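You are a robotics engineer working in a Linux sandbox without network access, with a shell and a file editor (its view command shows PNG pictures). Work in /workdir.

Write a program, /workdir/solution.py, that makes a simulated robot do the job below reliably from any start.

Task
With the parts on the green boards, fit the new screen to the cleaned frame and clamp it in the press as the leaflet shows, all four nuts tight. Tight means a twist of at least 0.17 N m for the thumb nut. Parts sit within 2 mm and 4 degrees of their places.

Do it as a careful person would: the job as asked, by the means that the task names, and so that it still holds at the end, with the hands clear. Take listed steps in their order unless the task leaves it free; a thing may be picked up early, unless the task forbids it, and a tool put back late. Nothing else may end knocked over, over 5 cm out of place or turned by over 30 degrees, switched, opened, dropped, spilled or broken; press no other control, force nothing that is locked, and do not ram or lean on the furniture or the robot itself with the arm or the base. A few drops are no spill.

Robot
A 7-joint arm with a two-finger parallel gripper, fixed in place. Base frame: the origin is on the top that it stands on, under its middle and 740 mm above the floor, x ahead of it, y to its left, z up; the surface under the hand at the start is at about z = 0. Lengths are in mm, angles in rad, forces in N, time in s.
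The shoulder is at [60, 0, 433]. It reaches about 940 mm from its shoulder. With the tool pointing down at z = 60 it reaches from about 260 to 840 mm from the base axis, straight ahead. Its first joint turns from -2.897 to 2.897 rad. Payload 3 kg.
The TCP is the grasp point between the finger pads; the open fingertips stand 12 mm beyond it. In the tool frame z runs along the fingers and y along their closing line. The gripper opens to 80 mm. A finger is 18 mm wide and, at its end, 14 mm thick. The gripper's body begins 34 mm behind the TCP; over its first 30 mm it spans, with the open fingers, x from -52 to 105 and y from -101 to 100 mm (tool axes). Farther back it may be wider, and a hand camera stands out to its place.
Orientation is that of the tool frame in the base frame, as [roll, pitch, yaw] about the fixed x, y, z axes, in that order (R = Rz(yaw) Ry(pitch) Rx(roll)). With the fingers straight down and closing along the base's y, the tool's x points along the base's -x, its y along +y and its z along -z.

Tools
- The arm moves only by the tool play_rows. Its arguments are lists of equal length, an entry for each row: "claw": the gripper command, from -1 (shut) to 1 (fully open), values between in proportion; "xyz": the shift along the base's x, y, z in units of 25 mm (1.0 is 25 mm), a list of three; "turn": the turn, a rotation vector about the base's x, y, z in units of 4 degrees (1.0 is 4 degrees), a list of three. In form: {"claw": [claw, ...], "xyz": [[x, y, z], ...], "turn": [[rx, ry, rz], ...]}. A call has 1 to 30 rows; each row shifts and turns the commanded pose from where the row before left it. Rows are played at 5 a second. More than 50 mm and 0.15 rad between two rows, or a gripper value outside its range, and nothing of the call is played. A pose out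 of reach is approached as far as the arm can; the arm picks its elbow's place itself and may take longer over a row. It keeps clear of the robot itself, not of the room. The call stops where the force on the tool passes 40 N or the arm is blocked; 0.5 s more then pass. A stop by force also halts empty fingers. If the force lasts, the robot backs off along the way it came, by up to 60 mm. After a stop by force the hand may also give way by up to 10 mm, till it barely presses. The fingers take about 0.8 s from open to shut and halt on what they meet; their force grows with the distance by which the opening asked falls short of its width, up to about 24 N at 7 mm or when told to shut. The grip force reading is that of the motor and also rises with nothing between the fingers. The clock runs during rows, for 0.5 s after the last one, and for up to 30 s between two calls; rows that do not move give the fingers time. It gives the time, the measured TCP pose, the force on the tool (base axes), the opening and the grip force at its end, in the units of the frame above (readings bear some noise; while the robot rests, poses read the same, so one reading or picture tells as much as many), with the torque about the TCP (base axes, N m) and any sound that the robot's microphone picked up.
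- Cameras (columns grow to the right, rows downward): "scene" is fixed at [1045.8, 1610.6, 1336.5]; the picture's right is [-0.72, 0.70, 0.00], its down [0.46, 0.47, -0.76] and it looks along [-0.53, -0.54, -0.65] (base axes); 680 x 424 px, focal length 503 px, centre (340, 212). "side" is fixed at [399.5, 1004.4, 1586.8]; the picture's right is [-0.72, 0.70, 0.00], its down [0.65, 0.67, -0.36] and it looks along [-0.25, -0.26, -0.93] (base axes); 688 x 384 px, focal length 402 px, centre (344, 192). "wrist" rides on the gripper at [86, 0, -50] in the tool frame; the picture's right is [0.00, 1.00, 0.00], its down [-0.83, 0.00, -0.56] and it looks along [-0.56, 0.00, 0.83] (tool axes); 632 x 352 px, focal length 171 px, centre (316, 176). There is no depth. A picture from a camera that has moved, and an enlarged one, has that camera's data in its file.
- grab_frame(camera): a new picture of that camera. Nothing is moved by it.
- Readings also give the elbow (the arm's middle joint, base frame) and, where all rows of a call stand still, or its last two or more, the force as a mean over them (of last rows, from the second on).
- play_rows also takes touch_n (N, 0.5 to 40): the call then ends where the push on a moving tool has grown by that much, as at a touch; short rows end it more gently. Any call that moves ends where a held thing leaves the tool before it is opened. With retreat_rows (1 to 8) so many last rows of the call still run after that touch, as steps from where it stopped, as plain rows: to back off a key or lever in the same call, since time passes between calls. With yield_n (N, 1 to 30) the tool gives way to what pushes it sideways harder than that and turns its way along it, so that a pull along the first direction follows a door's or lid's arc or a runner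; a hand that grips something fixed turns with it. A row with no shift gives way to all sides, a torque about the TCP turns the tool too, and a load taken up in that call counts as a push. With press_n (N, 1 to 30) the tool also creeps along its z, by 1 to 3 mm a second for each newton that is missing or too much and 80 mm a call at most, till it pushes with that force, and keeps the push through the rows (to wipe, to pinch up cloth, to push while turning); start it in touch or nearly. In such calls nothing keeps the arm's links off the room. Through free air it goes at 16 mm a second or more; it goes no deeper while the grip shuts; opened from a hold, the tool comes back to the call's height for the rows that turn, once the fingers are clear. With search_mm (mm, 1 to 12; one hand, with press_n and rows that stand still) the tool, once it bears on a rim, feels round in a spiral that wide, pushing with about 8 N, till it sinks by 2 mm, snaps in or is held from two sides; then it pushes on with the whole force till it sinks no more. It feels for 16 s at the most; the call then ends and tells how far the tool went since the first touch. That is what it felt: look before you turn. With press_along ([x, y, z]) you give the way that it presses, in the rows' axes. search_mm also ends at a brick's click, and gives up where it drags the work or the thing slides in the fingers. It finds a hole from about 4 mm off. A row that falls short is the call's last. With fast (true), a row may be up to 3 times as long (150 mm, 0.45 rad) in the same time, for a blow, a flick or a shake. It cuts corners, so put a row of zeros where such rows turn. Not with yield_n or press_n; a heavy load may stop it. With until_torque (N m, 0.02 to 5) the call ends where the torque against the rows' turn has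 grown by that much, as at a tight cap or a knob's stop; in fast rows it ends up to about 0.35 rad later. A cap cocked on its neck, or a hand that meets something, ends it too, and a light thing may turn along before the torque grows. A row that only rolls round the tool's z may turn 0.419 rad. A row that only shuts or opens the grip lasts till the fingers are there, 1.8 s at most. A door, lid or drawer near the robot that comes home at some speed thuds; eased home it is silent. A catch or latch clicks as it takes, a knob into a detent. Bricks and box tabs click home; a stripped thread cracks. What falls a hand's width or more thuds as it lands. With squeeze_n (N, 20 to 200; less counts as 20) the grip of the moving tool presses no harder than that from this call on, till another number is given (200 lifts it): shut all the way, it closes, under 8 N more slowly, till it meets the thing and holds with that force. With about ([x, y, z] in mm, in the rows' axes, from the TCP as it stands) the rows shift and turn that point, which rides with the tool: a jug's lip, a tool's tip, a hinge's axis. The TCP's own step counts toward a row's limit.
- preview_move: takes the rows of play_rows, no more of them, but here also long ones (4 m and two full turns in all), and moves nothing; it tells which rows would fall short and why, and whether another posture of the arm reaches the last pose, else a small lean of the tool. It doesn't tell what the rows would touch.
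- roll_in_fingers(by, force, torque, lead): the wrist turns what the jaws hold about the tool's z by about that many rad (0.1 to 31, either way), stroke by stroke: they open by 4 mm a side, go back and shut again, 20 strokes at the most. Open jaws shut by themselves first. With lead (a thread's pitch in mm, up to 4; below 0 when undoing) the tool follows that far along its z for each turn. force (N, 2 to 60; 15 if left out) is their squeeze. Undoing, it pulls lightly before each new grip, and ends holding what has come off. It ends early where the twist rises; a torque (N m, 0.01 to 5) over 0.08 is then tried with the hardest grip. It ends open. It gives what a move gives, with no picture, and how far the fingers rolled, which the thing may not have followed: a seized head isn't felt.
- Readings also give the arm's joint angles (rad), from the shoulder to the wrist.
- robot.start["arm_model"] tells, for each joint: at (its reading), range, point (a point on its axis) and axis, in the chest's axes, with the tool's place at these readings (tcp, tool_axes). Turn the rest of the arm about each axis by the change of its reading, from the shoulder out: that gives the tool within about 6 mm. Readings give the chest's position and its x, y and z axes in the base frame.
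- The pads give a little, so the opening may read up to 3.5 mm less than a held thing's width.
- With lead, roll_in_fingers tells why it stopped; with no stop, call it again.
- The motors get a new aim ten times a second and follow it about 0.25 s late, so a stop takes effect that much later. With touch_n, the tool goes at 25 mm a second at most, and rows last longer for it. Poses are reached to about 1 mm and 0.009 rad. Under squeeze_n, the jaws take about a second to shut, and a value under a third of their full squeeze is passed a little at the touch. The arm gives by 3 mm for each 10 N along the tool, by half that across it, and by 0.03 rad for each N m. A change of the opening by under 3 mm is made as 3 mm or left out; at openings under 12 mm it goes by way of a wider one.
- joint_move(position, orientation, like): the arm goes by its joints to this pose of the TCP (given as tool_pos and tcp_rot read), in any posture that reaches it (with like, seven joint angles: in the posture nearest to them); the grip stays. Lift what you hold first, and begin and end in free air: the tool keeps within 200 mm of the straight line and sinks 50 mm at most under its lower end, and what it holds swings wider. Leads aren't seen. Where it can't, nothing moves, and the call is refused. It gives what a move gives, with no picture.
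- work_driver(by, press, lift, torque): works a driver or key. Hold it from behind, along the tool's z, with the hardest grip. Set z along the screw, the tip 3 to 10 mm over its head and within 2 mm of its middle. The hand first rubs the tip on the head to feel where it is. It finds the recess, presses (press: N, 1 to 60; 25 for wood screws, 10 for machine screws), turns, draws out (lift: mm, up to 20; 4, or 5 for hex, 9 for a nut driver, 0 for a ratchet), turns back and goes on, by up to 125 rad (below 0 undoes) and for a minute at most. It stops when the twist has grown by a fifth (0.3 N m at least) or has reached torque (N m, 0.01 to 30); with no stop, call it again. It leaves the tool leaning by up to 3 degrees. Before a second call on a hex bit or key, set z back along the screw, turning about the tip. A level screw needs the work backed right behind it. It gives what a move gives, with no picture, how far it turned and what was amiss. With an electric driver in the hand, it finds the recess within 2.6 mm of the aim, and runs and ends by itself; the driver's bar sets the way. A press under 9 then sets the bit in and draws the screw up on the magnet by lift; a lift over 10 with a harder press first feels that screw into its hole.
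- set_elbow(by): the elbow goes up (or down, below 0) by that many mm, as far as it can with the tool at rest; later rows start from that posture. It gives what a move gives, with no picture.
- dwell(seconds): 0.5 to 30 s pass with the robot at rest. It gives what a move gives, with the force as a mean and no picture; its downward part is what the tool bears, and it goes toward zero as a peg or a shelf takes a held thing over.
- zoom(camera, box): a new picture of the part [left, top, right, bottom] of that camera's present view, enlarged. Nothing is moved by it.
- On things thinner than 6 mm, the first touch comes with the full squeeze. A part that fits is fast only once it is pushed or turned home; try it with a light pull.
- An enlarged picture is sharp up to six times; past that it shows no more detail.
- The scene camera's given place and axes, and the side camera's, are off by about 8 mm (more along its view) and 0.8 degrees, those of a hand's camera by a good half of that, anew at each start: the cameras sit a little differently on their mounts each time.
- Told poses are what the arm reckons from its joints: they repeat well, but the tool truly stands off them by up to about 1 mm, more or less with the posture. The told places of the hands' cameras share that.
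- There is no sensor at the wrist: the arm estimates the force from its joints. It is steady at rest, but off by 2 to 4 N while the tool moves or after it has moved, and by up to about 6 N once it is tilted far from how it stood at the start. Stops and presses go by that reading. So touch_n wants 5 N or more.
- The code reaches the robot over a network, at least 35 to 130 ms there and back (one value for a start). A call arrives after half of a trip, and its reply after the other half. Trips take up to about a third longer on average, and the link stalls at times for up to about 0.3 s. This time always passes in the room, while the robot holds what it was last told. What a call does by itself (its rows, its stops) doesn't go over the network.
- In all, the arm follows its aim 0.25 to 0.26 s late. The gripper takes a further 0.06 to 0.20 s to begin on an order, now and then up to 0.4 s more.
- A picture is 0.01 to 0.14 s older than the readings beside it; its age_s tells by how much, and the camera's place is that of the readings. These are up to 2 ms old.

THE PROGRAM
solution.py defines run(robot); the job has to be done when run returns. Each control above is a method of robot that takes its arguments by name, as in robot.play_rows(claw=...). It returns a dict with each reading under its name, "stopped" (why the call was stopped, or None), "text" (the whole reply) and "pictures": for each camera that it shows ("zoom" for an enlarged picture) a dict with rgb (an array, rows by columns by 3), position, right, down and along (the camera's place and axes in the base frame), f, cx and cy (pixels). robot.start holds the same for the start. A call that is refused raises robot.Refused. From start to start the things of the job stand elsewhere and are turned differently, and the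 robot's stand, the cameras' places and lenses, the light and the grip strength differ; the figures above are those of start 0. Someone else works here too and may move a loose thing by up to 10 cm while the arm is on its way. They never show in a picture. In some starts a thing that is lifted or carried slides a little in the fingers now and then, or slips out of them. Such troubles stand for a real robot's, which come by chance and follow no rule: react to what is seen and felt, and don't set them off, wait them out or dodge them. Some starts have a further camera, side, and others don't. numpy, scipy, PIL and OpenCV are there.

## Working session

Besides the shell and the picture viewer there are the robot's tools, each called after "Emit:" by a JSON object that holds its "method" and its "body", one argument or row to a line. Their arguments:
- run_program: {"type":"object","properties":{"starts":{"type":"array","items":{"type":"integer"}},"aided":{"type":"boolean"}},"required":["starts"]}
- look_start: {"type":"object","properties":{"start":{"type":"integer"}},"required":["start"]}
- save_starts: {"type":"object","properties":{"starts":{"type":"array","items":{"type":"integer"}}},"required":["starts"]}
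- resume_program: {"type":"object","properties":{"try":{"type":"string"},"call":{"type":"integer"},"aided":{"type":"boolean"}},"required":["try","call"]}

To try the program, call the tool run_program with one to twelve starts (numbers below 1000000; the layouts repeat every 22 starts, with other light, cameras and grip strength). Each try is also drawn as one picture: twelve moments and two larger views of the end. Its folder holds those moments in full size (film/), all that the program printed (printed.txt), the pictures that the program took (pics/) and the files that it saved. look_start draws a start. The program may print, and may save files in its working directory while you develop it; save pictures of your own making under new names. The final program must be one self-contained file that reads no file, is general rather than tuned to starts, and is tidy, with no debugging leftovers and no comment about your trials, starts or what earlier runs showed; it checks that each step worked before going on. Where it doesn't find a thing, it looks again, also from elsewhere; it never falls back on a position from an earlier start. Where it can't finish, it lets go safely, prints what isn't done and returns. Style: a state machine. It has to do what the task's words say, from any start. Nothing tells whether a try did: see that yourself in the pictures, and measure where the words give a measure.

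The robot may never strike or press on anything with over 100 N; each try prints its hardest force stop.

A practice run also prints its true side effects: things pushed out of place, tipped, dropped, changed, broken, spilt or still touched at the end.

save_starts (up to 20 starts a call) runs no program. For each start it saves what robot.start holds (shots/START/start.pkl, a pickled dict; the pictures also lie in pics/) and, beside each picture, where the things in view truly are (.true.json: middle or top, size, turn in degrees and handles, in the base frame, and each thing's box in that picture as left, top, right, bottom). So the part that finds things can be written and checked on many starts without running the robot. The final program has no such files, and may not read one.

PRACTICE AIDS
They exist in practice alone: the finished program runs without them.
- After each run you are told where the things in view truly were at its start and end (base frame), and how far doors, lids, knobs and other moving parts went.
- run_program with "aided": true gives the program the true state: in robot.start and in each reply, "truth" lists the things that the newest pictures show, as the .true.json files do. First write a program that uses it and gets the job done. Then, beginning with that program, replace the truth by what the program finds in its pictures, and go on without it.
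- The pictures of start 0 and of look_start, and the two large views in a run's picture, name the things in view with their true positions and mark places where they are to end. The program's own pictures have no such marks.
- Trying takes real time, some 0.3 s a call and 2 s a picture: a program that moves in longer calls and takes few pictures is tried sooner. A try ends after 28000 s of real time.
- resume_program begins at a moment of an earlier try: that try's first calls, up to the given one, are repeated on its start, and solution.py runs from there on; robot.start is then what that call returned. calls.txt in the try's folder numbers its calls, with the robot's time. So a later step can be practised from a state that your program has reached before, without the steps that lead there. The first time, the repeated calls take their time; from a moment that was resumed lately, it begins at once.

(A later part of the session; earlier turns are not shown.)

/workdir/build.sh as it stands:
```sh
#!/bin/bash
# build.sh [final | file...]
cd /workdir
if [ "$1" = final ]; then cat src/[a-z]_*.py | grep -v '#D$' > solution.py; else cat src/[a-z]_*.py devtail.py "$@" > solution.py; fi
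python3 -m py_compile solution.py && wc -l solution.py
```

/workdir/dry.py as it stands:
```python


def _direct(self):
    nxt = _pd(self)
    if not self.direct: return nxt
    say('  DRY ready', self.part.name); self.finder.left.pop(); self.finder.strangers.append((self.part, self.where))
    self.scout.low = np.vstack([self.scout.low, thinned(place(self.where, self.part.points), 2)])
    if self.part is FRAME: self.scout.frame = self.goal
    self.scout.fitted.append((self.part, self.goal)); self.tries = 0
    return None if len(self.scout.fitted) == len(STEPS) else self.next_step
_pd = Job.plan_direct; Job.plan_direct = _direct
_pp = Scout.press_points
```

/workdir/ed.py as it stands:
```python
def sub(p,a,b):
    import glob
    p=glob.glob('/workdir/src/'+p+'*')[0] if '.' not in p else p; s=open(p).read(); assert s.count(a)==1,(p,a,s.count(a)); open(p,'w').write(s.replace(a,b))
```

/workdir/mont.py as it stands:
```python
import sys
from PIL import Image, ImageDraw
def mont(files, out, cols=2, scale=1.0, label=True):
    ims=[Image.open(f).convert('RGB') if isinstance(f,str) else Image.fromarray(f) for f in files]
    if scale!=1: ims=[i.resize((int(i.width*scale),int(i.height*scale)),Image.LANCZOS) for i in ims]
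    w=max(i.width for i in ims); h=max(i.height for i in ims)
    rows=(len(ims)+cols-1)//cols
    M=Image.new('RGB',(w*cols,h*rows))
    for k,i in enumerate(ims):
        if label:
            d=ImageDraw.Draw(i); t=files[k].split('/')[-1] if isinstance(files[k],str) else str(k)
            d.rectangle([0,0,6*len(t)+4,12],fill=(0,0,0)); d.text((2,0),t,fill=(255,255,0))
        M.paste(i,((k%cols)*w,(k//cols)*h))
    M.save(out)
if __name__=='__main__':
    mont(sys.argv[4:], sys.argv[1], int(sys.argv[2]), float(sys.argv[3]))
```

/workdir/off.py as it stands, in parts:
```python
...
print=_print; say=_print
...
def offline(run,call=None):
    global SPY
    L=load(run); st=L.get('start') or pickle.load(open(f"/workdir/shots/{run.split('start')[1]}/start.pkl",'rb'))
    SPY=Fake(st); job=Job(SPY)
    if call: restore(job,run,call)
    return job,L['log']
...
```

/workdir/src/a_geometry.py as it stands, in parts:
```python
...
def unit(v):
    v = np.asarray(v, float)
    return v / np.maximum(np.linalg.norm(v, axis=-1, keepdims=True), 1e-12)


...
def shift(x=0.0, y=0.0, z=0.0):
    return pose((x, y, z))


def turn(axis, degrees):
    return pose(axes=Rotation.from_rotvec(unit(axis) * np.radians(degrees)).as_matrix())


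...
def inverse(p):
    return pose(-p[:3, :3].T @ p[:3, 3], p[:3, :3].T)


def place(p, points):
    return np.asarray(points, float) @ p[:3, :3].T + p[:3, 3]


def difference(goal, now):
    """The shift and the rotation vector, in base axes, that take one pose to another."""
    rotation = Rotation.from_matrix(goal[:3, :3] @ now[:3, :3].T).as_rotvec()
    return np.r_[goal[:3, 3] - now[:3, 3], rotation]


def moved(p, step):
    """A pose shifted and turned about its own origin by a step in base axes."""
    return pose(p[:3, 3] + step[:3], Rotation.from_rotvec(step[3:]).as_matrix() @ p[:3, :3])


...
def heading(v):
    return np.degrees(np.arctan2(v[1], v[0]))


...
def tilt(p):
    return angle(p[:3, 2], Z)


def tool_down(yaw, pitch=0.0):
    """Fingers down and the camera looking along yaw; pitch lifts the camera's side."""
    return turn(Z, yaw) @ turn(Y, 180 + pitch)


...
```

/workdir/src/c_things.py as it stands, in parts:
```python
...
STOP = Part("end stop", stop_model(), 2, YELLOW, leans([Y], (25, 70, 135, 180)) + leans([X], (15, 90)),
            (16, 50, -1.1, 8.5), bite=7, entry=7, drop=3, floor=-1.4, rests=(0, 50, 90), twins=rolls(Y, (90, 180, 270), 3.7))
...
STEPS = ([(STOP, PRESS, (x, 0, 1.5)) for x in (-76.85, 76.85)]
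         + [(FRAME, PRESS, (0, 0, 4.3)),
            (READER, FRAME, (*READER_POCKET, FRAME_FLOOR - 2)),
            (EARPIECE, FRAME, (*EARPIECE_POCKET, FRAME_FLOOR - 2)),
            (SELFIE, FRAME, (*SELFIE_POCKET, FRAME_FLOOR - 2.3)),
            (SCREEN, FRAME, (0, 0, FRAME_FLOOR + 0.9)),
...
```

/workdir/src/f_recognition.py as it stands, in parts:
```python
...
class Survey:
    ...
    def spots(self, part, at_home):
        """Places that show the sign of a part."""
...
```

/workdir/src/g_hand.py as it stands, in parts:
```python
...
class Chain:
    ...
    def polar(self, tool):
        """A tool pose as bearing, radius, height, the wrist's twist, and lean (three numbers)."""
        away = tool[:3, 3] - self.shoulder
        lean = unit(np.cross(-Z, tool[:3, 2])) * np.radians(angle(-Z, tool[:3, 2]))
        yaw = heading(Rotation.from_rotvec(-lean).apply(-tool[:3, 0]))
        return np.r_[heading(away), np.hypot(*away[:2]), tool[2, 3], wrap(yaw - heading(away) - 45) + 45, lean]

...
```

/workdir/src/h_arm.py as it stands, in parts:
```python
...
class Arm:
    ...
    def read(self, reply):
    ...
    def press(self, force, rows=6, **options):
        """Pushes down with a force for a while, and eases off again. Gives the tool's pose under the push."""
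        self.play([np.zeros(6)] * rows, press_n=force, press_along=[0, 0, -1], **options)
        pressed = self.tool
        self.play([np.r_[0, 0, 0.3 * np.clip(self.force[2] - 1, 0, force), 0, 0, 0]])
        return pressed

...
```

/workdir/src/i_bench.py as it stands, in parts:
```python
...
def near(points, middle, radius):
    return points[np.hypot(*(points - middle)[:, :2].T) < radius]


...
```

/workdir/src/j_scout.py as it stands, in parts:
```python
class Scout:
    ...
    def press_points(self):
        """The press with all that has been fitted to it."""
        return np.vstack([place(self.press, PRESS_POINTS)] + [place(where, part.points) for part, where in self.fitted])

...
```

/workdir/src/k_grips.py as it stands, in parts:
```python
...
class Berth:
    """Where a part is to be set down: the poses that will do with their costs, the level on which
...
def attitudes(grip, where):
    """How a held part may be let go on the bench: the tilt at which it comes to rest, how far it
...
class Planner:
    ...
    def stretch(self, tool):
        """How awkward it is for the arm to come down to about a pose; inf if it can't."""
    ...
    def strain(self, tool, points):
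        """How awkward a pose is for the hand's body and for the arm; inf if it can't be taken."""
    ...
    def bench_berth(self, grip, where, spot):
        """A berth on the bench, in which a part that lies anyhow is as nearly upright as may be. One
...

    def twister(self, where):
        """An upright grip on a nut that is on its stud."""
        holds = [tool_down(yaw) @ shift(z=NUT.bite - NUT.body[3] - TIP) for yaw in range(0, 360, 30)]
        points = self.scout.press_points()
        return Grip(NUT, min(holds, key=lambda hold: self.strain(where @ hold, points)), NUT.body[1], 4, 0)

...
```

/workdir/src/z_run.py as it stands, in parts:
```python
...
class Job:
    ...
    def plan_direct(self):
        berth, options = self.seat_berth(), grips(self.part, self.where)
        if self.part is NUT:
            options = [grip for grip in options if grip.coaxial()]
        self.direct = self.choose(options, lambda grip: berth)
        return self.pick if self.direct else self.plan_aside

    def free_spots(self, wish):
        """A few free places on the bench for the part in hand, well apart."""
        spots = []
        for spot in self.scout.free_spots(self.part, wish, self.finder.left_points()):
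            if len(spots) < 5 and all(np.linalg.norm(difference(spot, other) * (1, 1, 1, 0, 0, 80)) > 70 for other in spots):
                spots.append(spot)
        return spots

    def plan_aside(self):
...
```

```bash
cd /workdir && cat src/m_hands.py devtail.py off.py
```

```text
# ----------------------------------------------------------------------------------------------
# Handling parts.
# ----------------------------------------------------------------------------------------------

class Hands:
    """Takes parts up, sets them down, presses them home, and screws nuts on."""

    SEEN_TIP = 9.2
    REACHES = (2, 1.5, 1, 0.8, 0.6, 0.4)
    CORNERS = ((50, 16.5), (-50, -16.5))
    TWIST = 0.28

    def __init__(self, scout, planner):
        self.scout, self.planner, self.arm, self.camera = scout, planner, scout.arm, scout.camera

    def fingers(self, tool):
        """The boxes by which the fingers hide things."""
        return [(tool @ middle, half) for middle, half in finger_boxes(self.arm.opening, self.SEEN_TIP)]

    def look_again(self, part, where, limit):
        """The pose of a part at a known height, from the hand's present place. It must be near where it was seen."""
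        view, boxes = self.camera.shoot(place(where, 1.3 * part.points)), self.fingers(self.arm.tool)
        seen, _ = fit(part.model, where, [view], (limit, *self.REACHES), (3, 3, 0.05, 0.002, 0.002, 0.05), boxes)
        belief = credence(part, seen, [view], boxes)
        say('  pre', difference(seen, where)[[0, 1, 5]] * (1, 1, 57.3), 'belief %.2f' % belief, truth_of(part, seen))  #D
        keep('pre ' + part.name, [view], where=seen)  #D
        if belief < 0.18 or np.linalg.norm((seen - where)[:3, 3]) > limit:
            raise Trouble(f"the {part.name} isn't where it was")
        return seen

    def gauge(self, grip, where, points):
        """Learns the height of a thin part by touching its top, and gives its pose."""
        arm, hover, resting = self.arm, self.arm.tool, self.planner.resting(grip, where, points)
        arm.set_opening(0)
        arm.move(shift(z=5) @ resting)
        height = arm.sound(resting)
        say('  gauge %.2f' % height, 'lean %.0f' % angle(resting[:3, 2], -Z), truth_of(grip.part, where))  #D
        arm.move(hover)
        arm.set_opening(grip.width + 2 * grip.gap)
        if abs(height) > 2.5:
            raise Trouble(f"the {grip.part.name} isn't felt where it was seen")
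        return self.look_again(grip.part, shift(z=height) @ where, 2.5)

    def reach_for(self, grip, where):
        """Goes down until a part is between the open fingers."""
        arm, tool = self.arm, where @ grip.hold
        depth = TIP - place(inverse(grip.hold), grip.part.points)[:, 2].min()
        tips = [(x, 0, TIP) for x in (-9, 9)]
        above = tool @ shift(z=-min(depth, 2 * grip.part.bite) - 2.5)
        arm.move(above)
        arm.settle(above, tips, grip.gap / 5, 4, 1)
        if not arm.feel(tool, 1.5):
            arm.settle(tool, tips, 0.7, 8 if grip.part.thin else 3, 0.3)
        say('  at', place(inverse(tool), arm.tool[:3, 3]), arm.force)  #D
        if place(inverse(arm.tool), tool[:3, 3])[2] > 0.45 * grip.part.bite:
            raise Trouble(f"the fingers didn't get down beside the {grip.part.name}")

    def shut_on(self, grip, where):
        arm = self.arm
        arm.set_opening(0)
        say('  shut', arm.opening, place(inverse(where @ grip.hold), arm.tool[:3, 3]), arm.force)  #D
        if not max(min(*grip.part.body[:2], grip.width) - 4.5, 4) < arm.opening < grip.width + 1.5:
            raise Trouble(f"the fingers didn't shut on the {grip.part.name}")
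        offset = place(inverse(where @ grip.hold), arm.tool[:3, 3]) * (1, 0, 1)
        grip.hold, arm.holding = grip.hold @ shift(*offset), True

    def regard(self, grip):
        """Measures how the part sits in the fingers, in which it may have slid. Gives the picture."""
        part, held = grip.part, inverse(grip.hold)
        view = self.camera.shoot(place(self.arm.tool @ held, 1.5 * part.points))
        back = self.camera.mount[:3, 3] - held[:3, 3]
        frame = shift(*held[:3, 3]) @ turn(Y, np.degrees(np.arctan2(back[0], back[2])))
        local, start, boxes = view.within(self.arm.tool @ frame), inverse(frame) @ held, self.fingers(inverse(frame))
        if not part.tiny:
            start = self.slid(part, start, local, boxes)
        seen, share = fit(part.model, start, [local], self.REACHES, (1, 0.5, 0.15, 0.01, 0.03, 0.01), boxes)
        say('  hand', difference(frame @ seen, held) * S6, 'share %.2f' % share, truth_of(part, self.arm.tool @ frame @ seen))  #D
        keep('hand ' + part.name, [view], where=self.arm.tool @ frame @ seen, hold=grip.hold, opening=self.arm.opening, mount=self.camera.mount)  #D
        if share < 0.15:
            raise Trouble(f"the {part.name} has shifted in the fingers")
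        grip.hold = inverse(frame @ seen)
        return view

    def slid(self, part, held, view, boxes):
        """The pose to which a held part has slid between the pads, if it clearly has. The view is
        told in a frame whose z points to the camera and whose y is the fingers' closing line."""
        step, span = np.clip(part.radius / 25, 0.5, 2), min(part.radius / 2, 14)
        turns = [lean @ held for lean in leans([Y], range(-24, 25, 6))]
        guesses = [held] + [guess for _, guess in search(part.model, [view], np.eye(4), turns, (span, step, span), step, 2)]
        fits = [fit(part.model, guess, [view], self.REACHES, (3, 0.5, 3, 0.05, 0.2, 0.02), boxes) for guess in guesses]
        beliefs = [share * (share + credence(part, where, [view], boxes)) for where, share in fits]
        best = fits[np.argmax(beliefs) if max(beliefs) > 1.4 * beliefs[0] else 0][0]
        slide = difference(best, held)
        say('  slide', slide * S6, np.round(100 * np.array(beliefs)).astype(int))  #D
        return best if np.linalg.norm(slide[:3]) > 1.7 or abs(slide[4]) > 0.06 else held

    def sight(self, view, grip, seat):
        """A seat in the frame, put right by a picture that shows the frame behind the held part."""
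        frame = self.scout.frame
        boxes = self.fingers(self.arm.tool) + [(self.arm.tool @ middle, half) for middle, half in grip.load()]
        seen, share = fit(FRAME.model, frame, [view], self.REACHES, (3, 3, 0.02, 0.001, 0.001, 0.01), boxes)
        say('  sight', difference(inverse(frame) @ seen, np.eye(4))[[0, 1, 5]] * (1, 1, 57.3), '%.2f' % share)  #D
        return seen @ inverse(frame) @ seat if share > 0.3 else seat

    def miss(self, grip, goal):
        """How far the held part is from a pose."""
        return (self.arm.tool @ inverse(grip.hold) - goal)[:3, 3]

    def aim(self, grip, goal, height):
        """Brings the held part exactly over a pose."""
        part = grip.part
        ends = place(inverse(grip.hold), [part.low, np.r_[part.high[:2], part.low[2]]])
        self.arm.settle(shift(z=height) @ goal @ grip.hold, ends, 0.35, 10)

    def set_down(self, grip, goal):
        """Carries the part to a place on the bench and lowers it until it lands."""
        try:
            self.scout.travel(shift(z=10) @ goal @ grip.hold, grip.load())
            self.arm.feel(shift(z=-2) @ goal @ grip.hold, 1.0, 6.0)
            say('  down', self.miss(grip, goal), self.arm.force)  #D
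            if self.miss(grip, goal)[2] > 7:
                raise Obstructed("something lies there")
        except Obstructed:
            self.scout.note_obstacle(goal[:3, 3])
            raise

    def insert(self, grip, planned, berth):
        """Carries the part to its seat and lowers it as far as the fingers can go."""
        arm, part = self.arm, grip.part
        self.scout.travel(shift(z=part.entry + 7) @ planned @ grip.hold, grip.load())
        for attempt in range(4):
            view = self.regard(grip)
            seat = self.sight(view, grip, planned) if part.thin else planned
            if angle((seat @ grip.hold)[:3, 2], -Z) > berth.lean + 4:
                raise Trouble(f"the {part.name} has turned in the fingers")
            least = part.entry - 2 if part is NUT else min(self.planner.shortfall(grip, seat @ grip.hold, berth), part.drop)
            self.aim(grip, seat, max(part.entry, least) + 1.5)
            say('  above', difference(inverse(seat) @ arm.tool @ inverse(grip.hold), np.eye(4)) * S6, 'least %.1f' % least)  #D
            touched = arm.feel(shift(z=least - 1) @ seat @ grip.hold, 1.5 if part.entry > 12 else 0.7, 6.0)
            say('  down', touched, difference(inverse(seat) @ arm.tool @ inverse(grip.hold), np.eye(4)) * S6, arm.force)  #D
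            if self.miss(grip, seat)[2] > least + 1.3 and not part.thin:
                arm.press(10, 10, search_mm=2.5)
                say('  search', difference(inverse(seat) @ arm.tool @ inverse(grip.hold), np.eye(4)) * S6, arm.force)  #D
            miss = self.miss(grip, seat)
            if miss[2] < max(least, part.entry * part.thin) + 1.5 and not (part.thin and np.hypot(*miss[:2]) > 0.7 + 0.2 * attempt):
                if part is STOP:
                    arm.press(12)
                return
            arm.rise(part.entry + 7 - miss[2], 15)
        raise Obstructed(f"the {part.name} doesn't go into its place")

    def let_go(self):
        arm = self.arm
        arm.set_opening(arm.opening + 2 * PLAY + 1.5)
        arm.move(arm.tool @ shift(z=-15), stride=8)

    def land_thumb(self, point, level):
        """Sets the shut fingers down over a point in the frame, clear of its rim. Gives the pose
        that they would have on a level above its floor, and how far above that they have landed."""
        spot = self.scout.frame @ shift(*np.clip(point, *self.CORNERS[::-1]), FRAME_FLOOR + level + TIP)
        tools = [spot @ tool_down(yaw) for yaw in (90, -90)]
        points = self.scout.press_points()
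        tool = min(tools, key=lambda tool: self.planner.strain(tool, points) + angle(tool[:3, 0], self.arm.tool[:3, 0]) / 100)
        self.scout.travel(shift(z=9) @ tool, opening=0)
        self.arm.settle(shift(z=9) @ tool, [(0, 0, TIP)], 1.0, 3, 2)
        height = self.arm.sound(tool)
        say('  thumb', point, '%.2f' % height)  #D
        return tool, height

    def gauge_frame(self):
        """The frame's pose, with the height and the slope that the fingers feel on its floor."""
        heights = []
        for corner in self.CORNERS:
            heights.append(self.land_thumb(corner, 0)[1])
            self.arm.rise(10)
        across = np.r_[np.subtract(*self.CORNERS), 0]
        slope = np.degrees((heights[0] - heights[1]) / np.linalg.norm(across))
        return self.scout.frame @ shift(z=np.mean(heights)) @ turn(np.cross(across, Z), slope)

    def press_home(self, part, seat):
        """Presses a thin part into its place with the shut fingers. Tells whether it lies flush then."""
        middle = place(inverse(self.scout.frame), seat[:3, 3])
        level, flush = max(middle[2] + part.high[2] - FRAME_FLOOR, 0), True
        for point in self.CORNERS if part.large else [middle[:2]]:
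            tool, height = self.land_thumb(point, level)
            for force in (9, 12, 15):
                if 0.6 < height < 4.8:
                    height = (self.arm.press(force, 10, search_mm=3) - tool)[2, 3]
                    say('  rub', force, '%.2f' % height, self.arm.reply['text'].split('\n')[-1][:150])  #D
            flush &= height <= 0.6
            self.arm.rise(10)
        return flush

    def screw_down(self):
        """Turns the nut between the fingers until it is tight. Tells whether it got so."""
        arm, tight = self.arm, False
        arm.holding = False
        for _ in range(5):
            stopped = arm.read(arm.robot.roll_in_fingers(by=31, force=15, torque=self.TWIST, lead=1.0))
            say('  roll', arm.tool[:3, 3], arm.opening, [l for l in arm.reply['text'].split('\n') if l.startswith(('fingers', 'stro', 'stop'))])  #D
            tight = "torque asked for" in (stopped or "")
            if tight:
                break
        arm.claw = arm.opening / 40 - 1
        arm.move(arm.tool @ shift(z=-15), stride=8)
        return tight


# ---- development only
import pickle, time, traceback, sys, io
np.set_printoptions(precision=1, suppress=True, linewidth=200, floatmode='fixed')
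LOG = []; TRUTH = {}; CALLS = []; SNAPS = []; NOW = []; SAID = []; SPY = None
S6 = np.array([1, 1, 1, 57.3, 57.3, 57.3])
NAMES={'end stop':STOP,'cleaned phone frame':FRAME,'fingerprint reader':READER,'earpiece':EARPIECE,'selfie camera':SELFIE,'replacement screen':SCREEN,'pressure pad':PAD,'stop sleeve':SLEEVE,'press plate':PLATE,'thumb nut':NUT}
PN={p.name:p for p in KINDS}
def pack(v): return dict(rgb=v.image.rgb, f=v.f, centre=v.centre, camera=v.camera, tool=v.tool, white=v.image.white)
def unpack(d): return View(dict(rgb=d['rgb'],f=d['f'],cx=d['centre'][0]+.5,cy=d['centre'][1]+.5),d['camera'],d['tool'],d['white'])
def put(e):
    with open('seq.pkl', 'ab') as f: pickle.dump(e, f)
    LOG.append(dict(tag=e['tag']))
def keep(tag, views=(), **k): put(dict(tag=tag, views=[pack(v) for v in views], call=SPY.n, truth=list(NOW), **k))
def load(run, only=None):
    import os
    L = pickle.load(open(f'/workdir/runs/{run}/log.pkl', 'rb')); p = f'/workdir/runs/{run}/seq.pkl'
    if os.path.exists(p):
        f = open(p, 'rb')
        for i in range(len(L['log'])):
            e = pickle.load(f)
            if only is None or e['tag'] in only: L['log'][i] = e
    return L
def say(*a):
    b = io.StringIO(); _print(*a, file=b); SAID.append(f'{SPY.n:4d} L{len(LOG):<3d} ' + b.getvalue())
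_print = print
def print(*a): say('>>', *a); _print(SPY.n, *a)
def truth_of(part, where):
    T = [t for t in NOW if NAMES.get(t['name']) is part]
    if not T: return ''
    t = min(T, key=lambda t: np.linalg.norm(t['centre'] - where[:3, 3]))
    return 'T%s t%d y%d' % (str(t['centre'] - where[:3, 3]).replace(' ', ','), t['tilt'], wrap(t['yaw'] - heading(where[:3, 0]), 360 / (part.folds or 360)))
class Spy:
    def __init__(s, robot, n=0): s.r = robot; s.start = robot.start; s.Refused = robot.Refused; s.n = n; s.note(robot.start); s.fix()
    def fix(s):
        if 'wrist' not in s.start.get('pictures', {}): s.start = {**s.start, 'pictures': s.grab_frame(camera='wrist')['pictures']}
    def note(s, r):
        T = r.get('truth', [])
        T = T if isinstance(T, list) else T['things']
        if T: NOW[:] = T
        for t in T: TRUTH[(t['name'], tuple(t['centre']))] = t
    def __getattr__(s, name):
        def call(**k):
            r = getattr(s.r, name)(**k); s.n += 1; s.note(r)
            CALLS.append((s.n, name, {a: b for a, b in k.items() if a not in ('xyz', 'turn', 'claw')}, len(k.get('claw', ())), r.get('text')))
            if r.get('stopped') and 'touch_n' not in k and 'until_torque' not in k: say('  STOP', name, r['stopped'][:150])
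            for l in (r.get('text') or '').split('\n'):
                if 'sound' in l.lower() or 'heard' in l.lower(): say('  SOUND', l[:150])
            return r
        return call
def snapshot(job):
    sc, f = job.scout, job.finder
    nm = lambda rows: [(r[0].name,) + tuple(r[1:]) for r in rows]
    SNAPS.append(dict(call=SPY.n, claw=job.arm.claw, press=sc.press, frame=sc.frame, strangers=nm(f.strangers), mount=job.camera.mount, white=job.camera.white, tall=sc.tall, low=sc.low, fitted=nm(sc.fitted),
        left=nm(f.left), lost=nm(f.lost), searched=nm(f.searched), missed=nm(f.missed), strayed=[p.name for p in f.strayed], way=[p.name for p in job.in_the_way], ranked=[{p.name: r for p, r in s.ranked.items()} for s in sc.surveys],
        surveys=[i for i, e in enumerate(LOG) if e['tag'] in ('survey', 'around')]))
def restore(job, run, call):
    L = load(run, ('survey', 'around')); st = [s for s in L['snaps'] if s['call'] <= call][-1]; sc, f = job.scout, job.finder
    un = lambda rows: [(PN[r[0]],) + tuple(r[1:]) for r in rows]
    job.arm.claw = st['claw']; sc.press, sc.tall, sc.low, sc.fitted = st['press'], st['tall'], st['low'], un(st['fitted']); job.camera.mount, job.camera.white = st['mount'], st['white']
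    sc.frame = st.get('frame'); f.strangers = un(st.get('strangers', []))
    f.left, f.lost, f.searched = un(st['left']), un(st['lost']), un(st['searched']); f.missed = un(st.get('missed', [])); f.strayed = {PN[n] for n in st.get('strayed', [])}; job.in_the_way = [PN[n] for n in st['way']]
    for i, r in zip(st['surveys'], st['ranked']):
        e = L['log'][i]; put(e); s = Survey([unpack(d) for d in e['views']], *e['args']); s.ranked = {PN[n]: v for n, v in r.items()}; sc.surveys.append(s)
def save():
    with open('log.pkl', 'wb') as f: pickle.dump(dict(log=LOG, calls=CALLS, truth=list(TRUTH.values()), snaps=SNAPS, start={**SPY.start, 'pictures': {'wrist': SPY.start['pictures']['wrist']}}), f)
    with open('said.txt', 'w') as f: f.write(''.join(SAID))
RESUME = None
def first(job): return job.next_step
def run(robot):
    global SPY
    t0 = time.process_time(); SPY = Spy(robot, RESUME[1] if RESUME else 0)
    try:
        job = Job(SPY)
        if RESUME: restore(job, *RESUME)
        job.run(first(job) if RESUME else job.map_bench)
    except Exception:
        say(traceback.format_exc()); _print(traceback.format_exc()[-600:])
    import resource; _print('peak', resource.getrusage(0).ru_maxrss // 1024, 'calls', SPY.n, 'cpu %.0f' % (time.process_time() - t0), 't', job.arm.reply['t']); save()
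import glob,pickle,time,os,sys,re
for _f in sorted(glob.glob('/workdir/src/[a-z]_*.py')): exec(compile(open(_f).read(),_f,'exec'))
exec(compile(open('/workdir/devtail.py').read(),'devtail.py','exec'))
_d=open('/workdir/dev.py').read(); exec(_d[_d.index('def toolpose'):_d.index('def unpack')])
from mont import mont
print=_print; say=_print
def snapshot(j): pass
def keep(*a,**k): pass
def views(e): return [unpack(d) for d in e['views']]
def u8(v): return np.clip(v.image.balanced(),0,255).astype("u1")
def put(e): pass
class Fake:
    class Refused(Exception): pass
    def __init__(s,start): s.start=start; s.n=0
    def preview_move(s,**k): return {'text':''}
def offline(run,call=None):
    global SPY
    L=load(run); st=L.get('start') or pickle.load(open(f"/workdir/shots/{run.split('start')[1]}/start.pkl",'rb'))
    SPY=Fake(st); job=Job(SPY)
    if call: restore(job,run,call)
    return job,L['log']
def cloud(V): return thinned(agreed(relief(V, np.arange(-4, 50, 1.0), 2), 1.5), 1.5)
```

```bash
cd /workdir && time python3 chain.py 030_start7 62 1 8 2>&1 | tail -12; cat src/f_recognition.py
```

```text
end stop 90 [-94.0 277.0] r485 w50(37/2)->50 direct(43/7) 11s
sleeve 90 [-138.0  219.0] r430 w14(45/27)->18 direct(0/0) 13s
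thumb nut 90 [27.0 83.0] r594 w24(45/27)->18 direct(0/0) 27s
end stop 180 [-210.0   58.0] r365 w16(38/35)->108 w16(0/40)->50 direct(50/0) 26s
thumb nut 180 [-270.0  286.0] r322 w24(45/27)->108 w24(45/27)->18 direct(0/0) 64s
fingerprint reader 90 [ 38.0 118.0] r602 w12(7/37)->45 direct(0/0) 16s
fingerprint reader 180 [-29.0 231.0] r539 FAIL 49s
end stop 90 [  27.0 -100.0] r641 w50(15/25)->50 w50(2/2)->50 w50(2/2)->50 w50(2/2)->50 w50(2/2)->50 w50(2/2)->50 LOOP 38s


# ----------------------------------------------------------------------------------------------
# Telling the parts: roughly in the pictures of a survey, closely in pictures from near by.
# ----------------------------------------------------------------------------------------------

FREE, LEVEL = (30, 30, 30, 1, 1, 1), (30, 30, 30, 0.002, 0.002, 1)


def colour_share(model, view, boxes=()):
    """How well the least fitting colour of a model's skin is borne out by a picture."""
    skin = model.seen_from(view.eye, boxes)[1]
    skin = skin[view.contains(view.project(skin[:, POINT]))]
    if not len(skin):
        return 0.0
    seen = view.sample(view.project(skin[:, POINT])[None])
    groups = {colour: skin[:, COLOUR] == colour for colour in set(skin[:, COLOUR])}
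    return min(likeness(seen, colour)[0, group].mean() for colour, group in groups.items() if group.mean() > 0.04)


def colour_at(points, views, colour):
    return np.mean([likeness(view.sample(view.project(points)[None]), colour).mean() for view in views])


def credence(part, where, views, boxes=()):
    """How well pictures bear out a part at a pose. Each picture may be a little off."""
    total = 0.0
    for view in views:
        reach = max(0.3, 1.2 / view.scale(where[:3, 3]))
        near, share = fit(part.model, where, [view], reach * np.array([2, 1.5, 1]), (0.5,) * 3 + (0.01,) * 3, boxes)
        total += share * (1 + 2 * colour_share(part.model.at(near), view, boxes)) / 3
    return total / len(views)


def recognise(part, views, near):
    """The likeliest pose of a part near a point, and its credence."""
    step = np.clip(part.radius / 12, 0.6, 3.5)
    coarse, fine = step * np.array([2.5, 2, 1.5, 1.5, 1]), (min(step, 1.5), 1, 0.8, 0.6)
    spans, turning = (8 + 0.2 * part.radius,) * 2 + (8,), np.clip(np.degrees(2 * step / part.radius), 5, 12)

    def tried(start, first, then):
        where, _ = fit(part.model, fit(part.model, start, views, coarse, first)[0], views, fine, then)
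        return credence(part, where, views) * (1.15 if then is LEVEL else 1 if where[2, 2] > -0.5 else 0.85), where

    resting = [found for rest in part.rests
               for found in search(part.model, views, pose(near), part.turns_at(rest, turning), spans, step, 3)]
    leaning = search(part.model, views, pose(near), part.leaning_turns(turning), spans, 1.3 * step, 4)
    results = [tried(where, LEVEL, LEVEL) for _, where in resting]
    results += [tried(where, first, FREE) for _, where in resting[:1] + leaning for first in (LEVEL, FREE)]
    _, best = max(results, key=lambda result: result[0])
    results += [tried(best @ twin, LEVEL, LEVEL if abs(wrap(tilt(best @ twin), 90)) < 0.5 else FREE) for twin in part.twins]
    score, best = max(results, key=lambda result: result[0])
    return best @ turn(X, 180) if part is SLEEVE and best[2, 2] < 0 else best, score


class Survey:
    """Pictures of the bench from above, and hunches of where parts are in them.

    It covers what lies within reach of a middle. If it is astray, it is made for a part that has
    left its place and may lie anyhow.
    """

    CELL = 2.0

    def __init__(self, views, middle, reach, astray):
        self.views, self.middle, self.astray = views, middle, astray
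        self.clouds = relief(views, np.arange(-6, 64, 2.0), 2)
        self.cells = np.float32(grid(*(np.arange(c - reach, c + reach, self.CELL) for c in middle[:2]), 10))
        self.ranked = {}

    def colour_map(self, colour):
        corner = self.cells[0, 0]
        to_bench = np.array([[self.CELL, 0, corner[0]], [0, self.CELL, corner[1]], [0, 0, 1]])
        total = np.float32((0, 0.5))
        for view in self.views:
            seen = np.dstack([likeness(view.image.blurred(-1), colour), np.ones(view.size[::-1])]).astype("f4")
            total = total + cv2.warpPerspective(seen, view.homography(corner[2]) @ to_bench, self.cells.shape[1::-1],
                                                flags=cv2.INTER_LINEAR | cv2.WARP_INVERSE_MAP)
        return total[..., 0] / total[..., 1]

    def bare_top(self):
        """Points of the largest white part of the bench."""
        cells = self.cells[::3, ::3] * (1, 1, 0)
        seen = [np.where(view.contains(view.project(cells)), view.sample(view.project(cells), 2).min(2), 0)
                for view in self.views]
        light = np.sum(seen, 0) / np.maximum(np.count_nonzero(seen, 0), 1)
        white = cv2.erode(np.uint8(light > 0.83 * np.percentile(light, 97)), np.ones((5, 5), "u1"))
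        labels = cv2.connectedComponents(white)[1]
        return cells[labels == 1 + np.bincount(labels.ravel())[1:].argmax()]

    def height_map(self, low, high):
        points = np.vstack(self.clouds)
        index = np.round((points[(points[:, 2] > low) & (points[:, 2] < high)] - self.cells[0, 0]) / self.CELL)
        index = index[((index[:, :2] >= 0) & (index[:, :2] < self.cells.shape[1::-1])).all(1)].astype(int)
        result = np.zeros(self.cells.shape[:2], "f4")
        result[index[:, 1], index[:, 0]] = 1
        return result

    def spots(self, part, at_home):
        """Places that show the sign of a part."""
        if at_home:
            signs = -self.colour_map(GREEN)
        elif isinstance(part.sign, tuple):
            signs = self.height_map(*part.sign)
        else:
            signs = self.colour_map(part.sign)
        size, spacing = (12, 12) if part is PLATE else (min(*part.high[:2], 25), min(1.2 * part.radius, 50))
        signs = cv2.GaussianBlur(signs, (0, 0), 0.7 * size / self.CELL)
        if size < 20:
            signs -= (1 if at_home else 0.7) * cv2.GaussianBlur(signs, (0, 0), 2 * size / self.CELL)
        for _ in range(30 if part.radius > 20 else 150):
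            _, strength, _, (column, row) = cv2.minMaxLoc(signs)
            if strength < 0.05:
                return
            cv2.circle(signs, (column, row), int(spacing / self.CELL), 0, -1)
            yield self.cells[row, column].astype(float)

    def rate(self, part, spot, at_home):
        """How well a part fits near a spot, and its pose there."""
        views = [view for view in self.views if view.contains(view.project(spot), 5)]
        views = sorted(views, key=lambda view: np.linalg.norm(view.eye - spot))[:3]
        if not views:
            return 0.0, pose(spot)
        step = np.clip(part.radius / 12, 0.7 / views[0].scale(spot), 4)
        span = 12 if part is PLATE else np.clip(0.55 * part.radius, 6, 40)
        turns = part.turns_at(0, np.clip(np.degrees(1.5 * step / part.radius), 5, 20))
        if not part.large and not at_home:
            turns += part.turns_at(90, 15 if part is STOP else 30)
        model, level, rise = (part.model + part.home, 15, 2) if at_home else (part.model, part.high[2] + 9, 9)
        score, where = search(model, views, shift(*spot[:2], level), turns, (span, span, rise), step, 1)[0]
        if at_home:
            score *= 1.5 * np.mean([colour_share(part.home.at(where), view) for view in views])
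        return score * (1 + np.mean([colour_share(part.model.at(where), view) for view in views])) / 2, where

    def bias(self, where):
        """What is astray is likelier to be near where it was lost."""
        return 0.3 * self.astray * np.exp(-np.hypot(*(where[:3, 3] - self.middle)[:2]) / 100)

    def hunches(self, part):
        """The scores and poses that are worth a closer look, the best first."""
        if part not in self.ranked:
            at_home = part.home is not None and not self.astray
            self.ranked[part] = kept = []
            spots = sorted(self.spots(part, at_home), key=lambda spot: (spot[0] // 120, spot[1]))
            for score, where in sorted((self.rate(part, spot, at_home) for spot in spots), key=lambda rated: -rated[0]):
                if all(np.linalg.norm((where - other)[:2, 3]) > 0.7 * part.radius for _, other in kept):
                    kept.append((score, where))
        return self.ranked[part]
real	4m11.758s
user	4m11.328s
sys	0m0.439s
```

```bash
cd /workdir && cat > t.py <<'EOF'
exec(open('off.py').read())
job,L=offline('030_start7',62); sc=job.scout
def settle(part,w):
    rest=min(part.rests,key=lambda r:abs(r-tilt(w)+8)); ax=np.cross(Z,w[:3,2])
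    if np.linalg.norm(ax)>1e-3: w=moved(w,np.r_[0,0,0,unit(ax)*np.radians(rest-tilt(w))])
    return shift(z=1-place(w,part.points)[:,2].min())@w
part=STOP; step=0
for yaw in (0,60,120,200,280):
    p=place(sc.press,(27,-100,0))
    w=shift(*p[:2])@turn(Z,yaw)@turn(Y,90); w=shift(z=1-place(w,part.points)[:,2].min())@w
    sc.frame=sc.press@shift(z=4.3); sc.fitted=[]
    _,a,s=STEPS[step]; job.part,job.seat=part,sc.press@shift(*s)
    for n in range(3):
        job.where,job.points,job.barred,job.direct=w,sc.low,[],False
        if tilt(w)<=60 and job.plan_direct()==job.pick: print('direct'); break
        try: job.plan_aside()
        except Trouble as x: print('FAIL'); break
        w=settle(part,job.goal); print(yaw,n,place(inverse(sc.press),w[:3,3]),'top heading %.0f'%heading(w[:3,2]), 'bearing %.0f r %.0f'%tuple(job.arm.chain.polar(w)[:2]))
        righting=shift(*w[:3,3]*(1,1,0)+18*Z)@tool_down(heading(w[:3,2]),45)
        print('   righting',job.planner.stretch(righting),job.planner.strain(righting,near(sc.low,w[:3,3],160)))
print('press', sc.press[:3,3], heading(sc.press[:3,0]))
EOF
time python3 t.py
```

```text
plan end stop cost 20.6 w 50 gap 4 [-15.8   0.0   3.7] lean 0 40
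  spot [ 19.6 123.8 -12.5] tilt 50
0 0 [ 19.6 123.8  -4.5] top heading 0 bearing 42 r 583
   righting 0.0 inf
plan end stop cost 13.8 w 50 gap 4 [-9.2  0.0  8.2] lean 2 2
  spot [ 19.6 123.8 -12.5] tilt 50
0 1 [ 19.6 123.8  -4.5] top heading 45 bearing 42 r 583
   righting 0.0 inf
plan end stop cost 13.8 w 50 gap 4 [-9.2  0.0  8.2] lean 2 2
  spot [ 19.6 123.8 -12.5] tilt 50
0 2 [ 19.6 123.8  -4.5] top heading 45 bearing 42 r 583
   righting 0.0 inf
plan end stop cost 19.1 w 50 gap 4 [-16.7   0.0   6.1] lean 15 25
  spot [ 19.6 123.8 -12.5] tilt 50
60 0 [ 19.6 123.8  -4.5] top heading 45 bearing 42 r 583
   righting 0.0 inf
plan end stop cost 13.8 w 50 gap 4 [-9.2  0.0  8.2] lean 2 2
  spot [ 19.6 123.8 -12.5] tilt 50
60 1 [ 19.6 123.8  -4.5] top heading 45 bearing 42 r 583
   righting 0.0 inf
plan end stop cost 13.8 w 50 gap 4 [-9.2  0.0  8.2] lean 2 2
  spot [ 19.6 123.8 -12.5] tilt 50
60 2 [ 19.6 123.8  -4.5] top heading 45 bearing 42 r 583
   righting 0.0 inf
plan end stop cost 17.8 w 50 gap 4 [-13.4   0.0   5.5] lean 7 32
  spot [ 19.6 123.8 -12.5] tilt 50
120 0 [ 19.6 123.8  -4.5] top heading 0 bearing 42 r 583
   righting 0.0 inf
plan end stop cost 13.8 w 50 gap 4 [-9.2  0.0  8.2] lean 2 2
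  spot [ 19.6 123.8 -12.5] tilt 50
120 1 [ 19.6 123.8  -4.5] top heading 45 bearing 42 r 583
   righting 0.0 inf
plan end stop cost 13.8 w 50 gap 4 [-9.2  0.0  8.2] lean 2 2
  spot [ 19.6 123.8 -12.5] tilt 50
120 2 [ 19.6 123.8  -4.5] top heading 45 bearing 42 r 583
   righting 0.0 inf
plan end stop cost 16.9 w 50 gap 4 [-9.8  0.0  7.0] lean 30 10
  spot [ 19.6 123.8 -12.5] tilt 50
200 0 [ 19.6 123.8  -4.5] top heading 45 bearing 42 r 583
   righting 0.0 inf
plan end stop cost 13.8 w 50 gap 4 [-9.2  0.0  8.2] lean 2 2
  spot [ 19.6 123.8 -12.5] tilt 50
200 1 [ 19.6 123.8  -4.5] top heading 45 bearing 42 r 583
   righting 0.0 inf
plan end stop cost 13.8 w 50 gap 4 [-9.2  0.0  8.2] lean 2 2
  spot [ 19.6 123.8 -12.5] tilt 50
200 2 [ 19.6 123.8  -4.5] top heading 45 bearing 42 r 583
   righting 0.0 inf
plan end stop cost 18.6 w 50 gap 4 [-12.8   0.0   3.0] lean 15 25
  spot [ 19.6 123.8 -12.5] tilt 50
280 0 [ 19.6 123.8  -4.5] top heading 45 bearing 42 r 583
   righting 0.0 inf
plan end stop cost 13.8 w 50 gap 4 [-9.2  0.0  8.2] lean 2 2
  spot [ 19.6 123.8 -12.5] tilt 50
280 1 [ 19.6 123.8  -4.5] top heading 45 bearing 42 r 583
   righting 0.0 inf
plan end stop cost 13.8 w 50 gap 4 [-9.2  0.0  8.2] lean 2 2
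  spot [ 19.6 123.8 -12.5] tilt 50
280 2 [ 19.6 123.8  -4.5] top heading 45 bearing 42 r 583
   righting 0.0 inf
press [565.3 291.1  12.5] 45.09641966207615
real	2m4.304s
user	2m2.750s
sys	0m0.251s
```

```bash
cd /workdir && python3 - <<'EOF'
from ed import sub
sub('k_', '''        part, poses = grip.part, []
        for (rest, beyond, attitude), yaw in itertools.product(attitudes(grip, where), range(0, 360, 180 if part.large else 45)):
            lying = spot @ turn(Z, yaw) @ shift(z=-place(attitude, part.points)[:, 2].min()) @ attitude
            righting = shift(*spot[:3, 3] + 18 * Z) @ tool_down(heading(lying[:3, 2]), 45)
            poses.append((rest / 4 + beyond / 8 + (min(2 * self.stretch(righting), 10) if rest else 0), lying))
''', '''        part, poses = grip.part, []
        points = near(np.vstack([self.scout.low, self.scout.press_points()]), spot[:3, 3], 160)
        for rest, beyond, attitude in attitudes(grip, where):
            for yaw in range(0, 360, 180 if part.large else 45):
                lying = spot @ turn(Z, yaw) @ shift(z=-place(attitude, part.points)[:, 2].min()) @ attitude
                righting = shift(*spot[:3, 3] + 16 * Z) @ tool_down(heading(lying[:3, 2]), 45)
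                poses.append((rest / 4 + beyond / 8 + (min(2 * self.strain(righting, points), 10) if rest else 0), lying))
''')
EOF
sed -i 's/18\*Z/16*Z/' t.py; time python3 t.py
```

```text
Still running in the background as job /tmp/bash_jobs.1000/089b172887dc (pid 23164).
```

```bash
cd /workdir && kill -- -$(cat /tmp/bash_jobs.1000/089b172887dc/pid); cat /tmp/bash_jobs.1000/089b172887dc/stdout; python3 - <<'EOF'
from ed import sub
sub('k_', '''    def bench_berth(self, grip, where, spot):
        """A berth on the bench, in which a part that lies anyhow is as nearly upright as may be. One
        that stays on its side has to lie so that the hand can lean over to right it."""
        part, poses = grip.part, []
        points = near(np.vstack([self.scout.low, self.scout.press_points()]), spot[:3, 3], 160)
        for rest, beyond, attitude in attitudes(grip, where):
            for yaw in range(0, 360, 180 if part.large else 45):
                lying = spot @ turn(Z, yaw) @ shift(z=-place(attitude, part.points)[:, 2].min()) @ attitude
                righting = shift(*spot[:3, 3] + 16 * Z) @ tool_down(heading(lying[:3, 2]), 45)
                poses.append((rest / 4 + beyond / 8 + (min(2 * self.strain(righting, points), 10) if rest else 0), lying))
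        return Berth(sorted(poses, key=lambda option: option[0]), spot[2, 3] + 0.3, np.zeros((0, 3)), 4 if part.tiny else 1.5, 60)
''', '''    def bench_berths(self, where, spot):
        """For each grip, a berth on the bench in which a part that lies anyhow is as nearly upright as
        may be. One that stays on its side has to lie so that the hand can lean over to right it."""
        points = near(np.vstack([self.scout.low, self.scout.press_points()]), spot[:3, 3], 160)

        @functools.cache
        def righting(yaw):
            return min(2 * self.strain(shift(*spot[:3, 3] + 16 * Z) @ tool_down(yaw, 45), points), 10)

        def berth(grip):
            part, poses = grip.part, []
            for rest, beyond, attitude in attitudes(grip, where):
                landed = shift(z=-place(attitude, part.points)[:, 2].min()) @ attitude
                for lying in (spot @ turn(Z, yaw) @ landed for yaw in range(0, 360, 180 if part.large else 45)):
                    poses.append((rest / 4 + beyond / 8 + (righting(round(heading(lying[:3, 2]), -1)) if rest else 0), lying))
            poses.sort(key=lambda option: option[0])
            return Berth(poses, spot[2, 3] + 0.3, np.zeros((0, 3)), 4 if part.tiny else 1.5, 60)

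        return berth
''')
sub('z_', '''lambda grip: self.planner.bench_berth(grip, self.where, spot)):''', '''self.planner.bench_berths(self.where, spot)):''')
sub('z_', '''self.planner.bench_berth(self.grip, self.where, spot)''', '''self.planner.bench_berths(self.where, spot)(self.grip)''')
EOF
python3 --version; time timeout 500 python3 -u t.py
```

```text
Python 3.13.15
plan end stop cost 28.0 w 50 gap 4 [-13.0   0.0  -0.3] lean 0 40
  spot [ 19.6 123.8 -12.5] tilt 50
0 0 [ 19.6 123.8  -4.5] top heading -45 bearing 42 r 583
   righting 1.341721596126258 inf
plan end stop cost 23.8 w 50 gap 4 [-9.2  0.0  8.2] lean 2 2
  spot [ 19.6 123.8 -12.5] tilt 50
0 1 [ 19.6 123.8  -4.5] top heading 0 bearing 42 r 583
   righting 0.0 inf
plan end stop cost 23.8 w 50 gap 4 [-9.2  0.0  8.2] lean 2 2
  spot [ 19.6 123.8 -12.5] tilt 50
0 2 [ 19.6 123.8  -4.5] top heading 45 bearing 42 r 583
   righting 0.0 inf
plan end stop cost 29.1 w 50 gap 4 [-16.7   0.0   6.1] lean 15 25
  spot [ 19.6 123.8 -12.5] tilt 50
60 0 [ 19.6 123.8  -4.5] top heading 45 bearing 42 r 583
   righting 0.0 inf
plan end stop cost 23.8 w 50 gap 4 [-9.2  0.0  8.2] lean 2 2
  spot [ 19.6 123.8 -12.5] tilt 50
60 1 [ 19.6 123.8  -4.5] top heading 45 bearing 42 r 583
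   righting 0.0 inf
plan end stop cost 23.8 w 50 gap 4 [-9.2  0.0  8.2] lean 2 2
  spot [ 19.6 123.8 -12.5] tilt 50
60 2 [ 19.6 123.8  -4.5] top heading 45 bearing 42 r 583
   righting 0.0 inf
plan end stop cost 27.3 w 50 gap 4 [-8.8  0.0  7.7] lean 0 40
  spot [ 19.6 123.8 -12.5] tilt 50
120 0 [ 19.6 123.8  -4.5] top heading -45 bearing 42 r 583
   righting 1.341721596126258 inf
plan end stop cost 23.8 w 50 gap 4 [-9.2  0.0  8.2] lean 2 2
  spot [ 19.6 123.8 -12.5] tilt 50
120 1 [ 19.6 123.8  -4.5] top heading 0 bearing 42 r 583
   righting 0.0 inf
plan end stop cost 23.8 w 50 gap 4 [-9.2  0.0  8.2] lean 2 2
  spot [ 19.6 123.8 -12.5] tilt 50
120 2 [ 19.6 123.8  -4.5] top heading 45 bearing 42 r 583
   righting 0.0 inf
plan end stop cost 26.9 w 50 gap 4 [-9.8  0.0  7.0] lean 30 10
  spot [ 19.6 123.8 -12.5] tilt 50
200 0 [ 19.6 123.8  -4.5] top heading 45 bearing 42 r 583
   righting 0.0 inf
plan end stop cost 23.8 w 50 gap 4 [-9.2  0.0  8.2] lean 2 2
  spot [ 19.6 123.8 -12.5] tilt 50
200 1 [ 19.6 123.8  -4.5] top heading 45 bearing 42 r 583
   righting 0.0 inf
plan end stop cost 23.8 w 50 gap 4 [-9.2  0.0  8.2] lean 2 2
  spot [ 19.6 123.8 -12.5] tilt 50
200 2 [ 19.6 123.8  -4.5] top heading 45 bearing 42 r 583
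   righting 0.0 inf
plan end stop cost 27.4 w 50 gap 4 [-13.0   0.0  -0.3] lean 0 40
  spot [ 19.6 123.8 -12.5] tilt 50
280 0 [ 19.6 123.8  -4.5] top heading -45 bearing 42 r 583
   righting 1.341721596126258 inf
plan end stop cost 23.8 w 50 gap 4 [-9.2  0.0  8.2] lean 2 2
  spot [ 19.6 123.8 -12.5] tilt 50
280 1 [ 19.6 123.8  -4.5] top heading 0 bearing 42 r 583
   righting 0.0 inf
plan end stop cost 23.8 w 50 gap 4 [-9.2  0.0  8.2] lean 2 2
  spot [ 19.6 123.8 -12.5] tilt 50
280 2 [ 19.6 123.8  -4.5] top heading 45 bearing 42 r 583
   righting 0.0 inf
press [565.3 291.1  12.5] 45.09641966207615
real	2m25.223s
user	2m24.751s
sys	0m0.290s
```

```bash
cd /workdir && python3 - <<'EOF'
from ed import sub
s=open('src/k_grips.py').read()
a=s.index('    def bench_berths('); b=s.index('    def twister(')
s=s[:a]+'''    def rightings(self, spot):
        """For each way that a part on its side may point at a spot, how awkward it is to lean the hand over it."""
        points = near(np.vstack([self.scout.low, self.scout.press_points()]), spot[:3, 3], 160)
        return {yaw: min(2 * self.strain(spot @ shift(z=16) @ tool_down(yaw, 45), points), 10) for yaw in range(0, 360, 45)}

    def bench_berths(self, where, spot):
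        """For each grip, a berth on the bench in which a part that lies anyhow is as nearly upright as
        may be. One that stays on its side has to lie so that the hand can lean over to right it."""
        rightings = self.rightings(spot)

        def berth(grip):
            part, poses = grip.part, []
            for rest, beyond, attitude in attitudes(grip, where):
                attitude = turn(Z, -heading(attitude[:3, 2]) if rest else 0) @ attitude
                landed = shift(z=-place(attitude, part.points)[:, 2].min()) @ attitude
                poses += [(rest / 4 + beyond / 8 + (rightings[yaw] if rest else 0), spot @ turn(Z, yaw) @ landed)
                          for yaw in range(0, 360, 180 if part.large else 45)]
            poses.sort(key=lambda option: option[0])
            return Berth(poses, spot[2, 3] + 0.3, np.zeros((0, 3)), 4 if part.tiny else 1.5, 60)

        return berth

'''+s[b:]
open('src/k_grips.py','w').write(s)
sub('z_', '''            if len(spots) < 5 and all(np.linalg.norm(difference(spot, other) * (1, 1, 1, 0, 0, 80)) > 70 for other in spots):
                spots.append(spot)
        return spots
''', '''            if len(spots) < 15 and all(np.linalg.norm(difference(spot, other) * (1, 1, 1, 0, 0, 80)) > 70 for other in spots):
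                spots.append(spot)
        if tilt(self.where) > 60:
            spots.sort(key=lambda spot: sorted(self.planner.rightings(spot).values())[1] > 3)
        return spots[:5]
''')
EOF
time timeout 500 python3 -u t.py
```

```text
plan end stop cost 19.8 w 50 gap 4 [-13.0   0.0  -0.3] lean 0 40
  spot [ 19.6 195.8 -12.5] tilt 50
0 0 [ 19.6 195.8  -4.5] top heading 135 bearing 49 r 584
   righting 0.0 0.0
plan end stop cost 2.6 w 50 gap 4 [-1.2  0.0 12.7] lean 42 7
direct
plan end stop cost 19.1 w 50 gap 4 [-16.7   0.0   6.1] lean 15 25
  spot [ 19.6 195.8 -12.5] tilt 50
60 0 [ 19.6 195.8  -4.5] top heading 135 bearing 49 r 584
   righting 0.0 0.0
plan end stop cost 2.6 w 50 gap 4 [-1.2  0.0 12.7] lean 42 7
direct
plan end stop cost 17.7 w 50 gap 4 [-13.4   0.0   5.5] lean 7 32
  spot [ 19.6 195.8 -12.5] tilt 50
120 0 [ 19.6 195.8  -4.5] top heading 90 bearing 49 r 584
   righting 0.0 0.38435924194165405
plan end stop cost 2.6 w 50 gap 4 [-1.2  0.0 12.7] lean 43 7
direct
plan end stop cost 16.9 w 50 gap 4 [-9.8  0.0  7.0] lean 30 10
  spot [ 19.6 195.8 -12.5] tilt 50
200 0 [ 19.6 195.8  -4.5] top heading 135 bearing 49 r 584
   righting 0.0 0.0
plan end stop cost 2.6 w 50 gap 4 [-1.2  0.0 12.7] lean 42 7
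direct
plan end stop cost 18.6 w 50 gap 4 [-12.8   0.0   3.0] lean 15 25
  spot [ 19.6 195.8 -12.5] tilt 50
280 0 [ 19.6 195.8  -4.5] top heading 135 bearing 49 r 584
   righting 0.0 0.0
plan end stop cost 2.6 w 50 gap 4 [-1.2  0.0 12.7] lean 42 7
direct
press [565.3 291.1  12.5] 45.09641966207615
real	0m54.418s
user	0m53.833s
sys	0m0.272s
```

```bash
cd /workdir && sed -i 's/if tilt(self.where) > 60:/if tilt(self.where) > 40:/' src/z_run.py && ./build.sh dry.py && free -m
```

```text
2383 solution.py
               total        used        free      shared  buff/cache   available
Mem:            3984         366        3470          13         374        3618
Swap:              0           0           0
```

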